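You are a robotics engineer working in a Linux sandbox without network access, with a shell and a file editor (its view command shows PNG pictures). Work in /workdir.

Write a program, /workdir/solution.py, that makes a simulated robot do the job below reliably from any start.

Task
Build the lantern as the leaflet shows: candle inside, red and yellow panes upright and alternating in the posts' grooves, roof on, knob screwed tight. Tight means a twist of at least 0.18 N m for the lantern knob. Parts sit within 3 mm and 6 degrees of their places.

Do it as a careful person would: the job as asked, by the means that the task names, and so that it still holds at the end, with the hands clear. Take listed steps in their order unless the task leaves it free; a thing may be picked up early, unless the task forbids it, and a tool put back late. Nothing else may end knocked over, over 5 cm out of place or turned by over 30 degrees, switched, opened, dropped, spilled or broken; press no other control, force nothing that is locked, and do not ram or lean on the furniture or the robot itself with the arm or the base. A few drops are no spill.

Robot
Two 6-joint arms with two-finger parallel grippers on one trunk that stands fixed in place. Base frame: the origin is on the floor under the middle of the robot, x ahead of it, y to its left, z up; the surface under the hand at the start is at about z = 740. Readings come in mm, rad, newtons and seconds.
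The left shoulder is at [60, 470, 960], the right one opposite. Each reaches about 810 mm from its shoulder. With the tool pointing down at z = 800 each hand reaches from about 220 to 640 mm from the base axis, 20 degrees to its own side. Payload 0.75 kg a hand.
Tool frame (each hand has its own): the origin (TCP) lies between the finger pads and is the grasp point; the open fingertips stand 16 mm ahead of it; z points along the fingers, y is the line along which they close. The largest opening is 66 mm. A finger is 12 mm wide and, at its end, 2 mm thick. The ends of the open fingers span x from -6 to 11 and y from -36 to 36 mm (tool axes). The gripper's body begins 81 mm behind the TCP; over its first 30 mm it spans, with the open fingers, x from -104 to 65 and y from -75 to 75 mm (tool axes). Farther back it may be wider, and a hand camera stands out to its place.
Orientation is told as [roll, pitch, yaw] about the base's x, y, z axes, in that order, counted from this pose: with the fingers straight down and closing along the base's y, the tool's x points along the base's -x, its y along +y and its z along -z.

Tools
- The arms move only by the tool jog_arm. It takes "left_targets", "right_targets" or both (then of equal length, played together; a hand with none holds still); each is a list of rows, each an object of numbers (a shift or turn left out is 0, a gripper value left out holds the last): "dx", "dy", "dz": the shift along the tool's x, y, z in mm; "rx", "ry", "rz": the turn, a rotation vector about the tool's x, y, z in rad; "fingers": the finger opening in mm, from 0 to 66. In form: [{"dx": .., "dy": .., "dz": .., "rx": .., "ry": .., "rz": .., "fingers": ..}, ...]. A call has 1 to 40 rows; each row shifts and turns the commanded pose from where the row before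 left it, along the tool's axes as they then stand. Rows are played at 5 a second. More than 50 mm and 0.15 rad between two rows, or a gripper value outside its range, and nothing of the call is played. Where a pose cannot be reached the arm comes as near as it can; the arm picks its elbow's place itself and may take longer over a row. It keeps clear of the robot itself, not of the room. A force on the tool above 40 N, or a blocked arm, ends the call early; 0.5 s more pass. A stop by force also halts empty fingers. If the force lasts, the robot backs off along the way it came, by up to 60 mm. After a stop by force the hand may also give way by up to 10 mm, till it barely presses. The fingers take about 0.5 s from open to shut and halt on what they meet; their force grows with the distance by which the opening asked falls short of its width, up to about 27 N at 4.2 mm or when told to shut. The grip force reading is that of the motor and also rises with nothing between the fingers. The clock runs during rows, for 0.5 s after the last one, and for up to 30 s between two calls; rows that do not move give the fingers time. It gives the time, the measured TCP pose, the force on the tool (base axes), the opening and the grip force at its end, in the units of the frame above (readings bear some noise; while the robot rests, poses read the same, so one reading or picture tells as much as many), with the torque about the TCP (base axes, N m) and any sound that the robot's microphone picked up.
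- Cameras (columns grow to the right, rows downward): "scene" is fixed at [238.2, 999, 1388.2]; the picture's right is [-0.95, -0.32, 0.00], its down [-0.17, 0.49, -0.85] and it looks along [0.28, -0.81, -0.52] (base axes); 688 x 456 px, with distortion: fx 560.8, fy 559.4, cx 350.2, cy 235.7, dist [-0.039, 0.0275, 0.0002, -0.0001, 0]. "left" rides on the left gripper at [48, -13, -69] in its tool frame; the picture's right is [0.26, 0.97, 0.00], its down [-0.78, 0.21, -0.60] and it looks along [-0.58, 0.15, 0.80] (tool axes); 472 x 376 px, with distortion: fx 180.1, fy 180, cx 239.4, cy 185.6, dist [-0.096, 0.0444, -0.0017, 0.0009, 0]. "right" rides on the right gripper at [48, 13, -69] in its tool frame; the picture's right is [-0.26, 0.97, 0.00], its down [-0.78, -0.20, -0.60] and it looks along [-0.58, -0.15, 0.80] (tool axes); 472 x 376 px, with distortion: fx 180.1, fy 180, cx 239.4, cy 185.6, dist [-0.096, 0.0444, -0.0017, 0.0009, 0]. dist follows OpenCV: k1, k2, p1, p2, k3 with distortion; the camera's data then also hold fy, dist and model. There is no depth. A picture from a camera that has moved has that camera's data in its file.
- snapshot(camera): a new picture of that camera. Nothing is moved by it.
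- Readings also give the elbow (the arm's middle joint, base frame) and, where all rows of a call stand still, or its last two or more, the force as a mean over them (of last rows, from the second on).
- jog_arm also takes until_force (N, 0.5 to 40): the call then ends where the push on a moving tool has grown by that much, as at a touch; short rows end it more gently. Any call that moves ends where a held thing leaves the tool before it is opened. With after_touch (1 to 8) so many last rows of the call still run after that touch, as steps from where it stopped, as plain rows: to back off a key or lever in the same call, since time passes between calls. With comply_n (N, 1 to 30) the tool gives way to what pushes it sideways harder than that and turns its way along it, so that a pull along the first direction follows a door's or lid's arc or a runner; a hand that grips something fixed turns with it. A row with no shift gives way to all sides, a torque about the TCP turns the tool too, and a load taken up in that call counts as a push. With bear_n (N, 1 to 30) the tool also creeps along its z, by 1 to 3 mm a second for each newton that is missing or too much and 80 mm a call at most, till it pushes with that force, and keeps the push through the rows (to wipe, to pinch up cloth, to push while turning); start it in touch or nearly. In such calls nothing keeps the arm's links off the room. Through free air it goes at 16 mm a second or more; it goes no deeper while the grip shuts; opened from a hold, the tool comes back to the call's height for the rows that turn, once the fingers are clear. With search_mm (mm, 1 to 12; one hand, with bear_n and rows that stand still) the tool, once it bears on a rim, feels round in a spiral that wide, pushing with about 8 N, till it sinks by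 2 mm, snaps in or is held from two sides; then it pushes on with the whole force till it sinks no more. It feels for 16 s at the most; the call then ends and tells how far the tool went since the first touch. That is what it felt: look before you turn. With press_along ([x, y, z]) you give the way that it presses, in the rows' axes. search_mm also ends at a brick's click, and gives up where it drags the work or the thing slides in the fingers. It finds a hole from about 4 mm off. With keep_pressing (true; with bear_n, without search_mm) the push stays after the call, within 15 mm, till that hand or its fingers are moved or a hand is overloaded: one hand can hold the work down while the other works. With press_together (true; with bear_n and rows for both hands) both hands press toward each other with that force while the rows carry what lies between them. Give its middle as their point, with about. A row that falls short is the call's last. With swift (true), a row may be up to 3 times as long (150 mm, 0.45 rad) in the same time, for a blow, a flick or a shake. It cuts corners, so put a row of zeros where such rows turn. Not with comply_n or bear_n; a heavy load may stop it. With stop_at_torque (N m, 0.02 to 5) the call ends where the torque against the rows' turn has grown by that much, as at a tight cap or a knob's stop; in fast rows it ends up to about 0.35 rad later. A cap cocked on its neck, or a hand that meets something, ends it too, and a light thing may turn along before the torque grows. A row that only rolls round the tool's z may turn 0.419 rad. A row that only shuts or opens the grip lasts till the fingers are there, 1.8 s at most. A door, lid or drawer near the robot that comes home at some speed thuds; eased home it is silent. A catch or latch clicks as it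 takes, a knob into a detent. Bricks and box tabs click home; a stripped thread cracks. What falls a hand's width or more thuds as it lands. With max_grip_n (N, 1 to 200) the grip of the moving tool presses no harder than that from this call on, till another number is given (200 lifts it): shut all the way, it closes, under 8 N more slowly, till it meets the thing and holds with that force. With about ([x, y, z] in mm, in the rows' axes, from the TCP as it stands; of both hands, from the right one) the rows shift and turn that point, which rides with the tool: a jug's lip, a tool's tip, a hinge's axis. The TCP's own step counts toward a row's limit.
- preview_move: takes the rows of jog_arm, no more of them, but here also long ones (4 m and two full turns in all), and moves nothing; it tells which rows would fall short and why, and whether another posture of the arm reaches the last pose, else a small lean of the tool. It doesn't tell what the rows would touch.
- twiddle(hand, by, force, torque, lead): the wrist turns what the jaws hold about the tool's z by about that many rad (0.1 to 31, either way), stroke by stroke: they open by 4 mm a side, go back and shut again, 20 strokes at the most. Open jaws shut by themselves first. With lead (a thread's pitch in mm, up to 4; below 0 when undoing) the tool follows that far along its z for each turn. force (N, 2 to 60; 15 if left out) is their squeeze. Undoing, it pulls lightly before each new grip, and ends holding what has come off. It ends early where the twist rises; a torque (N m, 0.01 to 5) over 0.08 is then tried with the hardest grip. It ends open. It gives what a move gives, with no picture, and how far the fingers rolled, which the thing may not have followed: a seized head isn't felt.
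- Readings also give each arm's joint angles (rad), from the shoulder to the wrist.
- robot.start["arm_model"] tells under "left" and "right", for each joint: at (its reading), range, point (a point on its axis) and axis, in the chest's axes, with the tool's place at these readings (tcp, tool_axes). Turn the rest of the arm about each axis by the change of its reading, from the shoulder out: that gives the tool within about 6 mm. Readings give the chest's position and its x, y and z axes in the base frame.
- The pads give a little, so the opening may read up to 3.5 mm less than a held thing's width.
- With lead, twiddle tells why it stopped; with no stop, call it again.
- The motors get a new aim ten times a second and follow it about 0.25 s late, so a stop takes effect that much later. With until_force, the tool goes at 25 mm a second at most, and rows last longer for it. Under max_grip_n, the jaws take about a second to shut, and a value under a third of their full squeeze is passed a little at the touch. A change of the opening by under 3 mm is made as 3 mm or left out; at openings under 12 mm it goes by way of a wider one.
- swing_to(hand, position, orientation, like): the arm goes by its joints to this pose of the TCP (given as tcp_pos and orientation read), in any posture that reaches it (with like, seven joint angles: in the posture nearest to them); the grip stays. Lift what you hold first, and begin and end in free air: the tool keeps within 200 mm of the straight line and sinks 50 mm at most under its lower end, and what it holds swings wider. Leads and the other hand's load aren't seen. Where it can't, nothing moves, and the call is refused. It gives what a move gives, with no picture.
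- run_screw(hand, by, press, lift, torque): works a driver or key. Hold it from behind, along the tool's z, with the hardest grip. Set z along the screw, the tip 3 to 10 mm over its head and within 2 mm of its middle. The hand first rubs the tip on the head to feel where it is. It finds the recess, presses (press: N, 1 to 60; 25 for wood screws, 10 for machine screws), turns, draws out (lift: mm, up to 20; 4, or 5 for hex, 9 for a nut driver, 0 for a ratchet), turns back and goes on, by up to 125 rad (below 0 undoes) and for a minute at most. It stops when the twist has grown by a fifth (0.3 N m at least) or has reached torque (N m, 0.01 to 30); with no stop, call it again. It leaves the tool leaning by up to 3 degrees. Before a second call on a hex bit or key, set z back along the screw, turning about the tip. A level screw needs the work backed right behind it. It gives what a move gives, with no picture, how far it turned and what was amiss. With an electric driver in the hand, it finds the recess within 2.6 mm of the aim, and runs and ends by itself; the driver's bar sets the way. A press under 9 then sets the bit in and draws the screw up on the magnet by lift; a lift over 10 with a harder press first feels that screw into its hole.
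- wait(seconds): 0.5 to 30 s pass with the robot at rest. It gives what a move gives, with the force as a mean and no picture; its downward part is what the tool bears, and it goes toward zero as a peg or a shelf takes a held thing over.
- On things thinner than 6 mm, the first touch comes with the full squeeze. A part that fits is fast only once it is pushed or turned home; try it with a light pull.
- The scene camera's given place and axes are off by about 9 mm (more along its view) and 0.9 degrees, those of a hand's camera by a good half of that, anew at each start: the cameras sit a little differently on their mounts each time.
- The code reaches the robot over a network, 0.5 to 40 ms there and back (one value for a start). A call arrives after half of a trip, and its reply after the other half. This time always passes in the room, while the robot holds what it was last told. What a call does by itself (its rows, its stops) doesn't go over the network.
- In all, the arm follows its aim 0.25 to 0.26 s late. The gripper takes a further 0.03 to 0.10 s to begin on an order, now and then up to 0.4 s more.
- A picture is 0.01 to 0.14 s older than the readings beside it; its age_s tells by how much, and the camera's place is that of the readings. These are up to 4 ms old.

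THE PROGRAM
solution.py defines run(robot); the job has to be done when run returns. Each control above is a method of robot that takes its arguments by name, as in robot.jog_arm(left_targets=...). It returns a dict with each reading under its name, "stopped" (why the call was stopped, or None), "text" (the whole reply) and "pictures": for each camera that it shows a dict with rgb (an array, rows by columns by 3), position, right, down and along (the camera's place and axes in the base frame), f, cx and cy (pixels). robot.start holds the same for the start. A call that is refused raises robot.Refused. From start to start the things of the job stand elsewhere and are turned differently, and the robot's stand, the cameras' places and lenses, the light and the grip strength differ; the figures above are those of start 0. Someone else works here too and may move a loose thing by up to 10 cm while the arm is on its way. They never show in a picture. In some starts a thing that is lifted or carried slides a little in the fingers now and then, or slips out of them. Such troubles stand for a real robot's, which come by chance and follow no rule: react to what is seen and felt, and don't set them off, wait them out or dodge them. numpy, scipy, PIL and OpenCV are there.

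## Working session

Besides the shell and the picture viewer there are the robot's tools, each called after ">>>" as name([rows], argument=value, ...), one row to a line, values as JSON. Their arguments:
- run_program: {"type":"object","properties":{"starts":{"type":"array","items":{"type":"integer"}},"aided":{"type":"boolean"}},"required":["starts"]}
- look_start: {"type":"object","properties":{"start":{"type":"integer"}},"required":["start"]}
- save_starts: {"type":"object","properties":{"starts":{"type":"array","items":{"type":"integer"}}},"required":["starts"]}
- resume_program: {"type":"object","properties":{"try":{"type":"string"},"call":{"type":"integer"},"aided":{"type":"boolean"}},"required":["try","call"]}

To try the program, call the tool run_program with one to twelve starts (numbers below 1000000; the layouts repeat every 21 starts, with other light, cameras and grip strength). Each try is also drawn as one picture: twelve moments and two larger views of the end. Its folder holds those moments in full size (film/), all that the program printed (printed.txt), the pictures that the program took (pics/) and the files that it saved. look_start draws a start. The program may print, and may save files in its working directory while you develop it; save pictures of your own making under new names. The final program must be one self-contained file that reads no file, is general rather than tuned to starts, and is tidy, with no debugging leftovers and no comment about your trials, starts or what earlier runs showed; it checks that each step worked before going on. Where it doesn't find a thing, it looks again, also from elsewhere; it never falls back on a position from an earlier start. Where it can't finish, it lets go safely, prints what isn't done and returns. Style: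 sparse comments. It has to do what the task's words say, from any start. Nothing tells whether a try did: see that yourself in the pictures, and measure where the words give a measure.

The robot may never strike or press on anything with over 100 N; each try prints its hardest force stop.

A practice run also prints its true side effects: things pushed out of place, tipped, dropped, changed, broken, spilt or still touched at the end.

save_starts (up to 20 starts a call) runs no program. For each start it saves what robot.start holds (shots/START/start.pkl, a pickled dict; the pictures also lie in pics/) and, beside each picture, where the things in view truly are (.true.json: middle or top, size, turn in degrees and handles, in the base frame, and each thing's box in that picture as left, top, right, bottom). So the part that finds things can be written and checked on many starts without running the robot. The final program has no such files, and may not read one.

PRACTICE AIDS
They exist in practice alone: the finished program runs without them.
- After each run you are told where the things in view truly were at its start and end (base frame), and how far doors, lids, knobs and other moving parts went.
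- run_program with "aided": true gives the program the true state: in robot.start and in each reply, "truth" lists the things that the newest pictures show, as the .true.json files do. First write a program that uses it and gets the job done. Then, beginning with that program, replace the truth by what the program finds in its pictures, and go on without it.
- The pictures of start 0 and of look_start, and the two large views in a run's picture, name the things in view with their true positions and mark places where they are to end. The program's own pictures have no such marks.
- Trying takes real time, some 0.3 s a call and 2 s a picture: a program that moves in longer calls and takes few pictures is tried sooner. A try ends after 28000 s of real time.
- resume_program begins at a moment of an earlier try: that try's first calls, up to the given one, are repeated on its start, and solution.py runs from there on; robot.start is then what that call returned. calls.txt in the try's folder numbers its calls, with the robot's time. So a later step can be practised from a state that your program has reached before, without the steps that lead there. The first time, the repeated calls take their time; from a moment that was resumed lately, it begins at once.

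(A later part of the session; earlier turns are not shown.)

```bash
cd /workdir && cat src/h_skills.py
```

```text
# ---------------------------------------------------------------- taking and placing

SEARCH = [(0, 0), (0, 0), (0, 1.5), (0, -1.5), (1.5, 0), (-1.5, 0), (0, 0)]
NEAR_HOME = 55


class Hands(Planner):
    plan = None

    def take(self, body, grasp):
        arm, hold = grasp.arm, grasp.hold

        def back(distance):
            return body.pose() @ grasp.spin @ hold.pose @ lift(-distance)

        self.go(arm, back(50), hold.opening)
        self.sight(arm, body.root())
        self.move(arm, back(24))
        self.sight(arm, body.root())
        if hold.width > 55:
            # There is little room between the fingers, and little height to grip.
            self.move(arm, back(9), step=6)
            self.sight(arm, body)
            arm.settle(back(7), PINCH, .7)
            self.move(arm, back(-2.5), step=4, learn=0)
        else:
            self.move(arm, back(0), step=9)
            arm.settle(back(0), PINCH, 1.2)
        st(arm, 'at ' + body.name, back(0))  #dev
        arm.grip(0)
        st(arm, 'shut', back(0))  #dev
        if not hold.fits(arm.opening):
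            raise Trouble(f'the fingers did not close on the {body.name}') if body.holder in self.arms else Lost(body)
        if body.holder not in self.arms:
            body.home = body.holder, body.seat
        off = inv(back(0) @ tf(PINCH)) @ arm.pose() @ tf(PINCH)
        off = tf(off[:3, 3] * [1, 0, 1], ry(rv(off[:3, :3])[1]))
        body.put(arm, inv(hold.pose @ tf(PINCH) @ off @ tf(-PINCH)))
        body.grasp, body.shape = Grasp(arm, hold, np.eye(4)), CANDLE if body is self.candle else body.shape
        self.doubt(body)

    def way_out(self, body):
        """How far a thing has to be lifted straight up."""
        X = apply(inv(self.base.pose()) @ body.pose(), body.shape.corners)
        off_centre = norm(X.mean(0)[:2])
        top = ROD_TOP if off_centre < 8 else DECK + POST_TOP if off_centre < POST_RING and body in self.panes else 0
        return max(25, top + 15 - X[:, 2].min())

    def way_in(self, arm):
        """The nearest pose to which the gripped base can slide, and at which the arm has the strength to lift it."""
        here, grip, space = self.base.pose(), inv(self.base.local()), Space(self, arm)
        slides = grid(*[np.arange(-150, 151, 10)] * 2, (-.5, -.25, 0, .25, .5))
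        ends = np.array([tf((x, y, 0)) @ here @ turn(rz(spin)) for x, y, spin in slides])
        costs = arm.overreach(ends @ grip) + norm(slides * [1, 1, 100]) / 8 + 2 * strain(arm.solve(ends @ grip))
        for k in takewhile(lambda k: slides[k].any(), np.argsort(costs)):
            way = np.array([between(here, ends[k], share) for share in np.linspace(0, 1, 7)])
            gaps = self.floor_gaps(np.array([apply(T, BASE.points)[:, :2] for T in way]), [self.base]).min(1)
            free = ends[k, 0, 3] > self.span[0, 0] + 45 and space.room(ends[k] @ grip, HAND_BALLS) > -5
            if free and gaps.min() >= min(gaps[0], 14) and strain(arm.solve(way @ grip)).max() < np.inf:
                print('site skim', arm.overreach(arm.pose()).round(), arm.overreach(ends[k] @ grip).round(), slides[k], grip[2, 3].round())  #dev
                return ends[k]
        return None

    def draw_in(self, arm):
        base, end = self.base, self.way_in(arm)
        if end is None:
            return
        spin = yaw_of(inv(base.pose()) @ end)
        self.moved(arm, arm.move([end @ inv(base.local())], 8, learn=0))
        # The round rod turns in the fingers.
        base.put(arm, base.local() @ turn(rz(-.7 * spin)), [0, 0, 0, 0, 0, .12])
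        self.sight(arm, base, scale=2)
        print('   slid', (self.belief['base'] * [1, 1, 1, 57, 57, 57]).round(1), base.fit)  #dev
        base.grasp.hold = copy(base.grasp.hold)
        base.grasp.hold.pose = inv(base.local())

    def fetch(self, plan):
        """Picks a thing up and passes it on until the last hand of the plan has it."""
        body, arm, self.plan = plan.body, plan.grasps[0].arm, plan
        print('fetch', body.name, f'{plan.cost:.1f}', '>'.join(f'{g.arm.name[0]}{g.hold.tilt}' for g in plan.grasps), plan.target[:3, 3].round())  #dev
        if len(plan.grasps) == 1:
            self.park(self.other(arm))
        if body.holder is not arm:
            height = 25 if body is self.base else self.way_out(body)
            self.take(body, plan.grasps[0])
            if body is self.base:
                self.draw_in(arm)
            self.move(arm, lift(height) @ arm.pose(), step=8, learn=0)
            if body in self.posts + self.panes and within_limits(arm.solve(lift(20) @ arm.pose())):
                # It has to clear its rack even if it has slid in the fingers.
                self.move(arm, lift(20) @ arm.pose(), step=8, learn=0)
        for grasp in plan.grasps[1:]:
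            self.go(arm, grasp.meeting @ inv(body.local()))
            self.sight(arm, body)
            self.take(body, grasp)
            self.withdraw(arm, 55)
            arm = grasp.arm
        return arm

    def withdraw(self, arm, distance=35):
        arm.grip(min(arm.opening + 14, 66))
        for T in (arm.pose() @ lift(-distance), lift(distance) @ arm.pose(), arm.pose() @ lift(-20)):
            with suppress(Trouble):
                return self.move(arm, T, step=12)

    def set_down(self, arm, T, level=False):
        body = self.held(arm)
        self.go(arm, lift(30) @ T @ inv(body.local()), level=level)
        self.sight(arm, body)
        self.move(arm, lift(-9 if arm.laden else -1) @ T @ inv(body.local()), step=5, learn=0)
        body.put(None, T)
        self.doubt(body, 2)
        self.withdraw(arm)
        self.sight(arm, body)

    def drag(self, body):
        """Presses the fingertips on a fallen part and slides it toward a place where a hand can take it."""
        X, middle, options, ways, costs = apply(body.pose(), body.shape.points), body.middle(), [], [], []
        top = middle + UP * (200 - cast([(body.shape, body.pose())], middle + 200 * UP, -UP[None])[0][0])
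        touches = [[leaning(top + 2.5 * UP, heading, tilt * share) @ tf(-TIP) for share in (1, ease)]
                   for heading, tilt, ease in grid(circle(24), np.radians([0, -20, 20, -35, 40, -48, 48, 55]), (1, .7))]
        for way, length in product(ring(1, 12), (50, 100, 150)):
            path = X[:, :2] + np.linspace(0, length, 8)[:, None, None] * way
            gaps = self.floor_gaps(path, [body]).min(1)
            if gaps[1:].min() > min(gaps[0], 4) and (path[-1].min(0) > self.span[0] - 10).all():
                reach = min(self.reach(arm, middle[:2] + length * way) for arm in self.arms)
                for G, E in touches:
                    E = tf((*length * way, 0)) @ E
                    ways.append([lift(35) @ G, G, E, lift(35) @ E])
                    costs.append(max(reach - 500, 0) / 8 + max(60 - gaps[-1], 0) / 8 + length / 100)
        for arm in self.arms if ways else ():
            ranked = Space(self, arm, [body], alone=True).ranked(np.array(ways), 0, np.array(costs))
            options += [(cost, arm, ways[k]) for cost, k in islice(ranked, 1)]
        if not options:
            raise Trouble(f'the {body.name} lies out of reach')
        _, arm, (before, start, end, after) = min(options, key=first)
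        print('drag', body.name, arm.name, start[:3, 3].round(), end[:3, 3].round(), np.degrees(lean_of(start)).round())  #dev
        self.park(self.other(arm))
        self.go(arm, before, 40)
        self.sight(arm, body)
        start, end = (tf(body.middle() - middle - 8 * UP) @ G for G in (start, end))
        arm.grip(0)
        self.move(arm, start, step=6, learn=0)
        self.moved(arm, arm.move([end], 6, learn=0, bear_n=5, press_along=(-arm.pose()[2, :3]).tolist()))
        self.move(arm, after, step=9)
        body.put(None, tf(end[:3, 3] - start[:3, 3]) @ body.pose())
        raise Lost(body)

    def inspect(self, arm, G):
        """Measures how the held thing sits in the fingers, close to the tool pose G where two cameras see it well."""
        body, space, best = self.held(arm), Space(self, arm), (np.inf, G)
        scene = [(b.shape, b.pose()) for b in self.placed() if b is not body] + [(STAND, np.eye(4))]
        eye, load = (inv(arm.pose()) @ arm.camera.pose())[:3, 3], self.bulk(body, arm.pose())
        around = apply(body.local(), body.shape.corners[:, None] + grid(*[(-9, 9)] * 3)).reshape(-1, 3)
        around = around[::len(around) // 50 | 1]
        for shift in sorted(grid(*[np.arange(-240, 241, 40)] * 2, (0, 50, 100)), key=norm):
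            T = tf(shift) @ G
            q, cost = arm.solve(T), norm(shift) / 250 + .6 * self.brink(T[:3, 3])
            cost += .5 * sum(norm(T[:3, 3] - place) < 75 for place in body.shown_at)
            if cost >= best[0] or not strain(q) < 4:
                continue
            B, X = arm.balls(q, T, arm.opening, load), apply(T, around)
            rays = X - apply(T, eye)
            cost += 1.5 * (1 - self.within_bounds(X + rays * (TABLE_Z - X[:, 2:]) / rays[:, 2:]).mean())
            cost += 3 * (1 - self.overview.sees_past(np.vstack([B[B[:, 3] > 0], space.other]), X).mean())
            if cost < best[0] and space.gaps(B).min() > 15:
                for weight, place in ((6, apply(T, eye)), (2, self.overview.T[:3, 3])):
                    cost += weight * (cast(scene, place, X - place)[0] < 1e8).mean()
                best = min(best, (cost, T), key=first)
        body.shown_at.append(best[1][:3, 3])
        print('    shown', body.name, (best[1] - G)[:3, 3].round(), round(best[0], 1))  #dev
        self.go(arm, best[1])
        return self.sight(arm, body, scale=min(len(body.shown_at), 2), aside=True)

    def find_front(self, arm):
        """Shows a post that has tumbled to the cameras from all sides, to tell which of its faces is the gold one."""
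        post, gold = self.held(arm), np.zeros(6)
        headings = [leaning((400, arm.side * 200, 1050), heading, 0) for heading in arm.side * np.array([0, -2, 1.6, -1])]
        for G in headings:
            gold += gold_faces(self.inspect(arm, G), post)
            print('    gold', gold.round(2))  #dev
            if np.diff(np.sort(gold))[-1] > .35 and gold.max() > .15:
                break
        post.put(arm, post.local() @ turns(6)[gold.argmax()])
        self.doubt(post)
        post.grasp.hold = min(POST_HANDLING.holds, key=lambda hold: norm(rv((post.local() @ hold.pose)[:3, :3])))
        post.tumbled = False

    def offset(self, body, seat):
        """Where the end of a part that goes in first is from its place in a seat."""
        tip = np.array([0, 0, -TENON if body in self.posts else 0])
        return apply(inv(self.base.pose() @ seat) @ body.pose(), tip) - tip

    def push_home(self, arm, seat, entry):
        """Lowers the held part into its seat in the base; it begins to engage at the height entry."""
        body = self.held(arm)
        slender = body in self.posts + self.panes
        # The roof's hole narrows in its boss.
        stages = (entry - 6, entry - 12, *(23, 12) * (body is self.roof))

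        def tool(height, shift=(0, 0)):
            return self.base.pose() @ seat @ tf((*shift, height)) @ inv(body.local())

        def sinks(height, shift):
            for more in (0, 4, 8):
                self.move(arm, tool(height - more, shift), step=2.5, learn=0)
                if body is self.knob and self.offset(body, seat)[2] > height + 3:
                    for angle in np.copysign(1.5, arm.q[5]) * np.array([-1, 1]):
                        self.moved(arm, arm.roll(angle, .2))
                sp(self, body, seat, 'tried')  #dev
                *aside, lag = self.offset(body, seat) - [*shift, height]
                if lag < 3 or norm(aside) > 4 or arm.push() > 6.5:
                    break
            return lag < 3 and norm(aside) < 4

        for shift in SEARCH:
            if slender:
                self.inspect(arm, tool(entry + 20))
                sp(self, body, seat, 'inspected')  #dev
            self.go(arm, tool(entry + 20), level=body is self.roof)
            for attempt in range(3):
                self.sight(arm, self.base, *[body] * (not slender), scale=.1 if attempt else 1,
                           without=slender and body, aside=body is self.roof)
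                self.move(arm, *[tool(entry + 18, shift)] * (attempt > 0), tool(entry + 6, shift), step=6, learn=.6)
                sp(self, body, seat, f'over {shift}')  #dev
                if norm(self.offset(body, seat)[:2] - shift) < 1.3:
                    break
            if all(sinks(height, shift) for height in stages if height > 0):
                break
            self.move(arm, tool(entry + 20, shift), step=6, learn=0)
        else:
            raise Trouble(f'the {body.name} does not go in')
        goals = ((-3, 3), (-8, 5.5))
        if body in self.panes:
            # A pane slides the last bit by itself, so the fingers can stay off the posts.
            space = Space(self, arm)
            height = next((h for h in range(3, 21, 3) if space.room(tool(h), hand_balls(arm.opening + 14)) > 3.5), 21)
            goals = ((height, 28),)
        for height, enough in goals:
            self.move(arm, tool(height), step=9, learn=0)
            sp(self, body, seat, 'home')  #dev
            *aside, height = self.offset(body, seat)
            if height < enough and norm(aside) < 7:
                return
        raise Trouble(f'the {body.name} sticks')

    def insert(self, arm, seat, entry):
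        body = self.held(arm)
        try:
            self.push_home(arm, seat, entry)
        except Trouble:
            *aside, height = self.offset(body, seat)
            if body.missing and norm([*aside, height]) < NEAR_HOME:
                body.home = self.base, seat
            if norm(aside) > 8 or height > entry + 5:
                raise
            if not body.missing:
                self.move(arm, lift(entry + 15 - height) @ arm.pose(), step=6, learn=0)
                raise
            # It has slipped from the fingers over its seat, and may well have slid home.
            body.missing = False
        body.put(self.base, seat, SEATED * 8)
        body.leans = []
        self.withdraw(arm)
        views = self.sight(arm, body)
        print('   seated', body.name, self.offset(body, seat).round(1), f'{body.fit:.2f}/{body.points}')  #dev
        askew = body.seen() and not self.in_seat(body, seat) and body is not self.knob
        if askew or body in self.panes and self.wedged(body, views):
            raise Lost(body)
        body.put(self.base, seat, SEATED)
```

```bash
cd /workdir && cat src/f_cell.py src/e_space.py
```

```text
# ---------------------------------------------------------------- the work place

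ON_TABLE = np.array([1, 1, 0, 0, 0, .007])
IN_HAND = np.array([.8, .15, .8, .005, .02, .01])
SEATED = np.array([.2, .2, .2, .006, .006, .015])


class Cell:
    """The robot and everything on the table."""

    def __init__(self, robot):
        self.robot, self.belief = robot, Belief()
        self.left, self.right = self.arms = [Arm(robot, self.belief, name) for name in ('left', 'right')]
        self.overview = View(robot.start['pictures']['scene'])
        self.scene = Camera(self.belief, 'scene', None, self.overview.told, [7, 7, 12, .014, .014, .014])
        self.bodies, self.span, self.tried, self.alarms, self.mishaps = [], None, [], [], Counter()
        self.base, self.roof = self.body('base', BASE), self.body('roof', ROOF)
        self.candle, self.knob = self.body('candle', CANDLE), self.body('knob', KNOB)
        self.post_rack, self.pane_rack = self.body('post rack', POST_RACK), self.body('pane rack', PANE_RACK)
        self.posts = [self.body(f'post {k}', POST) for k in range(6)]
        self.panes = [self.body(f'pane {k}', PANES[ANY]) for k in range(6)]
        for post, (x, y) in zip(self.posts, grid((25, -25), (-55, 0, 55))):
            post.put(self.post_rack, tf((x, y, 22)), [.2, .2, 0, .005, .005, .02])
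        for pane, (y, x) in zip(self.panes, grid((-32, 32), (-93, 0, 93))):
            pane.put(self.pane_rack, tf((x, y, 8), rx(.052)), [.4, .3, 0, .012, .002, .005])

    def body(self, name, shape):
        self.bodies.append(Body(self.belief, name, shape))
        return self.bodies[-1]

    def placed(self):
        return [b for b in self.bodies if b.root().seat is not None]

    def other(self, arm):
        return self.right if arm is self.left else self.left

    def held(self, arm):
        return next((b for b in self.bodies if b.holder is arm), None)

    def bulk(self, body, frame):
        """The points of a thing and of what it bears, in a frame."""
        return np.vstack([np.zeros((0, 3))] + [apply(inv(frame) @ b.pose(), b.shape.points)
                                               for b in self.placed() if body in (b, b.root())])

    @contextmanager
    def supposing(self, places):
        """Lets things be elsewhere for a while: places maps each to its (holder, seat)."""
        before = {body: (body.holder, body.seat) for body in places}
        try:
            for body, (holder, seat) in places.items():
                body.holder, body.seat = holder, seat @ inv(body.local()) @ body.seat
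            yield
        finally:
            for body, (holder, seat) in before.items():
                body.holder, body.seat = holder, seat

    def reach(self, arm, xy):
        return norm(np.asarray(xy)[..., :2] - arm.shoulder[:2])

    def wall(self):
        """Behind the parts stand the leaflet and the stores."""
        return self.span[1, 0] + 60

    def within_bounds(self, X):
        """Which points are over the part of the table that is in use."""
        low, high = self.span + [[-50, -150], [90, 200]]
        return ((X[..., :2] > low) & (X[..., :2] < high)).all(-1)

    def brink(self, X):
        """From 0 to 1, how easily a thing that is held at these points would fall past the table's front edge."""
        return np.clip((self.span[0, 0] + 80 - X[..., 0]) / 110, 0, 1)

    def floor_gaps(self, points, ignore):
        """How far points on the table are from the things that stand on it."""
        gaps = np.full(points.shape[:-1], 500.0)
        for body in self.placed():
            if body.holder is None and body not in ignore:
                sides = ConvexHull(apply(body.pose(), body.shape.corners)[:, :2]).equations
                gaps = np.minimum(gaps, (points @ sides[:, :2].T + sides[:, 2]).max(-1))
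        return gaps

    def picture(self, camera):
        view = View(self.robot.snapshot(camera=camera.name)['pictures'][camera.name])
        view.camera, view.reading, view.T = camera, camera.arm and camera.arm.reply, camera.pose()
        return view

    def mask_hands(self, view):
        for arm in self.arms:
            if arm is view.camera.arm:
                view.hide([(FINGERS[side], arm.pose() @ tf((0, side * arm.opening / 2, 0))) for side in (1, -1)])
            else:
                view.hide_balls(arm.balls(arm.q, arm.pose(), arm.opening))

    def find_fingers(self, arm, view):
        for side, tip in arm.tips.items():
            tip.put(arm, tf((0, side * arm.opening / 2, 0)), [0, .1, 0, 0, 0, 0])
        absorb(self.belief, view, arm.camera, arm.tips.values(), [])

    def take_in(self, view, bodies=None):
        """Learns from a picture, which may be an earlier one."""
        arm = view.camera.arm
        now = arm and arm.reply
        for body in self.bodies:
            body.fit, body.points = 0.0, 0
        if view.reading is not now:
            arm.read(view.reading)
        absorb(self.belief, view, view.camera, self.placed() if bodies is None else bodies, self.placed())
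        if view.reading is not now:
            arm.read(now)
        return view

    def look(self, arm, bodies=None, fingers=False):
        view = self.picture(arm.camera)
        if fingers:
            self.find_fingers(arm, view)
        self.mask_hands(view)
        self.belief.loosen(arm.name + ' zeros', [3e-4] * 6)
        return self.take_in(view, bodies)

    def look_around(self, bodies=None):
        view = self.picture(self.scene)
        self.mask_hands(view)
        return self.take_in(view, bodies)

    def doubt(self, body, scale=1.0):
        """Allows for the thing having shifted since it was last seen."""
        root = body.root()
        if root.holder is None:
            root.loosen(ON_TABLE * scale, tf(root.middle()))
        else:
            root.loosen(IN_HAND * scale, root.holder.pose() @ tf(PINCH))

    def showing(self, root):
        """How well, and at how many points, a thing and all that it bears fit the last picture."""
        family = [b for b in self.placed() if root in (b, b.root())]
        points = sum(b.points for b in family)
        return sum(b.fit * b.points for b in family) / max(points, 1), points

    def sight(self, arm, *bodies, scale=1.0, without=None, aside=False):
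        """Measures things in a new picture, and aside in one of the scene camera too.

        It allows for a small shift or, if that fits clearly better, for a larger one."""
        views = [self.look_around([]), self.look(arm, [])] if aside else [self.look(arm, [])]
        belief, x, P, tries = self.belief, self.belief.x, self.belief.P, []
        for wider in (scale, 5):
            belief.x, belief.P, fits = x.copy(), P.copy(), []
            for body in bodies:
                self.doubt(body, wider)
            for view in views:
                self.take_in(view, [b for b in self.placed() if b is not without])
                fits += [fit for fit, points in (self.showing(b.root()) for b in bodies) if points >= 10]
            worth = np.mean(fits or [1]) - .12 * len(tries)
            tries.append((worth, belief.x, belief.P, {b: (b.fit, b.points) for b in self.bodies}))
            print('    sight', [b.name for b in bodies], wider, np.round(fits, 2)) if len(tries) > 1 or worth < .75 or aside else None  #dev
            if worth > .75:
                break
        _, belief.x, belief.P, fits = max(tries, key=first)
        for body in self.bodies:
            body.fit, body.points = fits[body]
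        for body in [*(b.root() for b in bodies), *bodies]:
            fit, points = self.showing(body)
            least = .55 if body.holder is None and body in (self.candle, self.knob) else .3
            if fit < least and points >= 25 and body.root().holder is None:
                raise Lost(body)
        return views

    def watch(self, latest):
        """Checks in the scene camera that nothing has been moved, and that the latest pane has not spread the posts."""
        x, P = self.belief.x.copy(), self.belief.P.copy()
        things = [b for b in self.bodies if b.holder is None]
        for body in things:
            self.doubt(body, 2)
        self.look_around([b for b in self.placed() if b not in self.panes])
        self.belief.x, self.belief.P = x, P
        print('    watch', ' '.join(f'{b.name[:6]}:{self.showing(b)[0]:.2f}/{self.showing(b)[1]}' for b in things), [f'{b.name}:{b.fit:.2f}/{b.points}' for b in self.bodies if b.points >= 10 and b.fit < .5])  #dev
        for body in things:
            fit, points = self.showing(body)
            if fit < .55 and points >= 25 and all(norm(body.middle() - place) > 12 for place in self.alarms):
                self.alarms.append(body.middle())
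                raise Lost(body)
        if latest in self.panes and latest.holder is self.base and any(p.fit < .35 and p.points >= 20 for p in self.posts):
            raise Lost(latest)

    def wedged(self, pane, views):
        """Whether, by all looks so far, a pane pushes one of its posts aside, as it does when it has missed the groove."""
        x, P = self.belief.x.copy(), self.belief.P.copy()
        posts = sorted(self.posts, key=lambda post: norm(post.middle() - pane.middle()))[:2]
        for post in posts:
            post.loosen([0, 0, 0, .035, .035, .05], post.pose())
        for view in views:
            self.take_in(view, [b for b in self.placed() if b not in self.panes])
        leans = [POST_TOP * post.pose()[:2, 2] @ unit((post.middle() - pane.middle())[:2]) for post in posts if post.seen()]
        print('    lean', np.round(leans, 1))  #dev
        self.belief.x, self.belief.P = x, P
        pane.leans += sorted(leans)[-1:]
        return np.median(pane.leans or [0]) > 4.2

    def in_seat(self, body, seat):
        off = (body.local() - seat)[:3, 3] * [1, 1, .4 if body is self.knob else 1]
        return norm(off) < (2.6 if body is self.roof else 4)

    def park(self, arm):
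        T = leaning((330, arm.side * 520, 1050), 0, 0)
        if norm(arm.pose()[:3, 3] - T[:3, 3]) > 40:
            self.go(arm, T, make_way=False)

    def stand_back(self):
        """Parks the empty hands; one may have to wait for the other."""
        for arm in (self.left, self.right, self.left):
            with suppress(*SETBACKS, self.robot.Refused):
                if self.held(arm) is None:
                    self.park(arm)

    def go(self, arm, T, opening=None, level=False, make_way=True):
        load, arm.laden = self.bulk(self.held(arm), arm.pose()), self.base.holder is arm
        route, goal = Route(Space(self, arm), max(opening or 0, arm.opening), load, level), arm.joints_for(T)
        way = route.find(arm.q, goal, 40 if make_way else 300) if route.room(goal) > 0 or not make_way else None
        if way is not None:
            return self.moved(arm, arm.follow(route.pace(way), opening))
        if not make_way:
            raise Trouble(f'the {arm.name} arm finds no free way')
        if self.held(self.other(arm)) is None:
            self.park(self.other(arm))
        self.go(arm, T, opening, level, False)

    def move(self, arm, *poses, step=15, learn=.3):
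        arm.laden = self.base.holder is arm
        self.moved(arm, arm.move(poses, step, learn=learn))

    def moved(self, arm, stopped):
        body = self.held(arm)
        if body and not body.grasp.hold.fits(arm.opening):
            raise Lost(body)
        if stopped:
            raise Trouble(f'the {arm.name} arm was stopped: {stopped}')
# ---------------------------------------------------------------- keeping clear

def strain(q):
    """How awkward a posture is: stretched out, or near a wrist's limit or dead point."""
    _, shoulder, elbow, swivel, pitch, roll = q.T
    excess = [shoulder - .9, 8 * (shoulder - 1.11), .95 - elbow, .7 - pitch, 3 * (.35 - pitch), pitch - 1.65, abs(roll) - 2.5]
    cost = ((np.maximum(excess, 0) / .3) ** 2).sum(0)
    fine = ((q > [-2, -1.5, .45, -2.4, .2, -2.82]) & (q < [2, 1.19, 2.75, 2.4, 2, 2.82])).all(-1)
    return np.where(fine, cost + (swivel / 1.8) ** 2 + (roll / 4) ** 2, np.inf)


def station(T):
    """A tool pose as the wrist's place and three angles."""
    return np.r_[apply(T, (0, 0, -HAND)), lean_of(T)]


def station_pose(s):
    return leaning(s[:3], *s[3:]) @ lift(HAND)


def steps(a, b):
    return np.linspace(a, b, int(np.abs((b - a) / [.04, .04, .05, .08, .08, .12]).max()) + 2)[1:]


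class Space:
    """The things round one arm, as they stand now."""

    def __init__(self, cell, arm, ignore=(), alone=False):
        self.arm = arm
        wall = np.array([[-1, 0, 0], UP]), np.array([-240, TABLE_Z + ROD_TOP] if cell.span is None else [-cell.wall(), 1150])
        planes = [(UP[None], np.array([TABLE_Z])), wall]
        planes += [(solid.normals, solid.offsets) for solid in STAND.solids]
        other = cell.other(arm)
        for body in cell.placed():
            T = body.pose()
            if body.root().holder is not arm and body.root() not in ignore and body not in ignore:
                for solid in body.shape.solids:
                    normals = solid.normals @ T[:3, :3].T
                    planes.append((normals, solid.offsets + normals @ T[:3, 3]))
        self.normals, self.offsets = (np.concatenate(v) for v in zip(*planes))
        self.starts = np.cumsum([0] + [len(offsets) for _, offsets in planes[:-1]])
        self.other = None if alone else other.balls(other.q, other.pose(), other.opening)

    def gaps(self, B):
        gaps = np.maximum.reduceat(self.normals @ B[:, :3].T - self.offsets[:, None], self.starts).min(0)
        if self.other is not None:
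            gaps = np.minimum(gaps, (cdist(B[:, :3], self.other[:, :3]) - self.other[:, 3]).min(1))
        return gaps - B[:, 3]

    def room(self, T, B):
        return self.gaps(np.c_[apply(T, B[:, :3]), B[:, 3]]).min()

    def tightness(self, postures, poses, opening, wish=14):
        room = np.inf
        for q, T in zip(postures, poses):
            B = self.arm.balls(q, T, opening)
            gaps = self.gaps(B)
            if gaps.min() < .5:
                return np.inf
            room = min(room, gaps[B[:, 3] > 8].min())
        return (1.5 * max(1 - room / wish, 0)) ** 2

    def ranked(self, ways, opening, extra=0.0, limit=np.inf):
        """Yields (cost, index), easiest first, for those ways (a few poses each) that the hand can pass."""
        postures = self.arm.solve(ways.reshape(-1, 4, 4))
        costs = strain(postures).reshape(ways.shape[:2]).max(1) + extra
        postures = postures.reshape(*ways.shape[:2], 6)
        smooth = np.abs(np.diff(postures, axis=1)).max((1, 2)) < 1.2
        queue = sorted((costs[k], k, False) for k in np.flatnonzero(smooth & (costs < limit)))
        while queue and queue[0][0] < limit:
            cost, k, checked = heappop(queue)
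            if checked:
                yield cost, k
            else:
                heappush(queue, (cost + self.tightness(postures[k], ways[k], opening), k, True))


class Route:
    """The search for a free way between two postures. On a level way the tool keeps its tilt."""

    def __init__(self, space, opening, load, level=False):
        self.space, self.arm, self.opening, self.load, self.level = space, space.arm, opening, load, level

    def balls(self, q):
        return self.arm.balls(q, self.arm.pose_at(q), self.opening, self.load)

    def room(self, q):
        return self.space.gaps(self.balls(q)).min()

    def height(self, q):
        return station(self.arm.pose_at(q))[2] - self.arm.shoulder[2]

    def free(self, way, *ends):
        """Whether the way gains room as it leaves its ends, and keeps it."""
        ends = [(self.balls(q), self.room(q)) for q in ends]
        for q in [*way[::4], *way]:
            B = self.balls(q)
            due = min(14, *[room - 1.5 + .15 * norm(B[:, :3] - end[:, :3]).max() for end, room in ends])
            if self.space.gaps(B).min() < due:
                return False
        return True

    def rungs_above(self, q):
        """Postures a little higher than q, the best first; drawn inward where the arm's reach ends."""
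        s = station(self.arm.pose_at(q))
        out, longest = s[:3] - self.arm.shoulder + 20 * UP, max(norm(s[:3] - self.arm.shoulder), 585)
        for side in [np.zeros(2), *ring(8, 8)]:
            xy = (out[:2] + side) * min(np.sqrt(longest ** 2 - out[2] ** 2) / norm(out[:2] + side), 1)
            exact = self.arm.solve(station_pose(np.r_[self.arm.shoulder + [*xy, out[2]], s[3:]]))
            rung = np.clip(exact, LOW + .02, HIGH - .02)
            if np.abs(rung - q).max() < .5 and not (self.level and norm(rung - exact) > 0):
                yield rung, .1 * norm(side)
        if not self.level:
            for bend in (0, .04):
                yield q + [0, -.035 - bend / 2, bend, 0, 0, 0], 1.0

    def ladder(self, q):
        """Postures above one another that give way to things, and the heights of their wrists."""
        rungs, heights, least = [q], [self.height(q)], min(self.room(q) - 1.5, 6)
        while heights[-1] < 400 and len(rungs) < 40:
            most, best = least, None
            for q, cost in self.rungs_above(rungs[-1]):
                room = min(self.room(q), self.room((q + rungs[-1]) / 2) + 1, 16) - cost
                if room > most:
                    most, best = room, q
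                if most >= 15:
                    break
            if best is None:
                break
            rungs.append(best)
            heights.append(max(heights[-1], self.height(best)))
        return rungs, heights

    def bridge(self, a, b, detour):
        if not self.level:
            middle = np.clip((a + b) / 2 + detour * [.2, .2, .25, .5, .4, .3], LOW + .15, HIGH - .15)
            return np.vstack([steps(a, middle), steps(middle, b)])
        A, B = station(self.arm.pose_at(a)), station(self.arm.pose_at(b))
        B[3] = A[3] + min(wrap(B[3] - A[3]) + np.array([-2, 0, 2]) * np.pi,
                          key=lambda spin: abs(spin + (b - a) @ [-1, 0, 0, .5, 0, 1]))
        t = np.linspace(0, 1, int(norm((B - A) / [15, 15, 15, .05, .05, .05])) + 8)[1:, None]
        S = A + t * (B - A) + np.sin(np.pi * t) * detour * [70, 70, 0, .5, 0, 0]
        poses = np.array([station_pose(s) for s in S])
        way, overreach = self.arm.solve(poses), self.arm.overreach(poses)
        smooth = within_limits(way) and np.abs(np.diff([a, *way, b], axis=0)).max() < .3
        return way if smooth and overreach.max() < overreach[[0, -1]].max() + 10 else None

    def find(self, start, goal, attempts):
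        (up, ups), (down, downs) = self.ladder(start), self.ladder(goal)
        rng, floor = np.random.default_rng(0), max(ups[0], downs[0])
        heights = [-np.inf, min(ups[0], downs[0]) + 60, *np.arange(floor, max(ups[-1], downs[-1]) + 40, 40)]
        for attempt in range(attempts):
            height = heights[attempt % len(heights)]
            i, j = min(np.searchsorted(ups, height), len(up) - 1), min(np.searchsorted(downs, height), len(down) - 1)
            bridge = self.bridge(up[i], down[j], rng.normal(0, min(attempt // len(heights) / 4, 1.3), 6))
            if bridge is not None and self.free(bridge, up[i], down[j]):
                return np.array([*up[:i + 1], *bridge, *down[:j][::-1]])
        return None

    def pace(self, way):
        """Spreads a way over rows, slower near things and at its ends."""
        B = np.array([self.balls(q) for q in way])
        length = norm(np.diff(B[..., :3], axis=0)).max(1)
        gone = np.cumsum(length) - length / 2
        room = np.array([self.space.gaps(b).min() for b in B])
        speed = np.minimum(.4 * (room[1:] + room[:-1]), 8 + .5 * np.minimum(2 * gone, length.sum() - gone))
        rows = np.maximum(length / np.clip(speed, 9, 25 if self.level else 46), norm(np.diff(way, axis=0)) / .14)
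        clock = np.r_[0, np.cumsum(rows + 1e-6)]
        return np.array([np.interp(np.linspace(0, clock[-1], int(clock[-1]) + 2)[1:], clock, q) for q in way.T]).T
```

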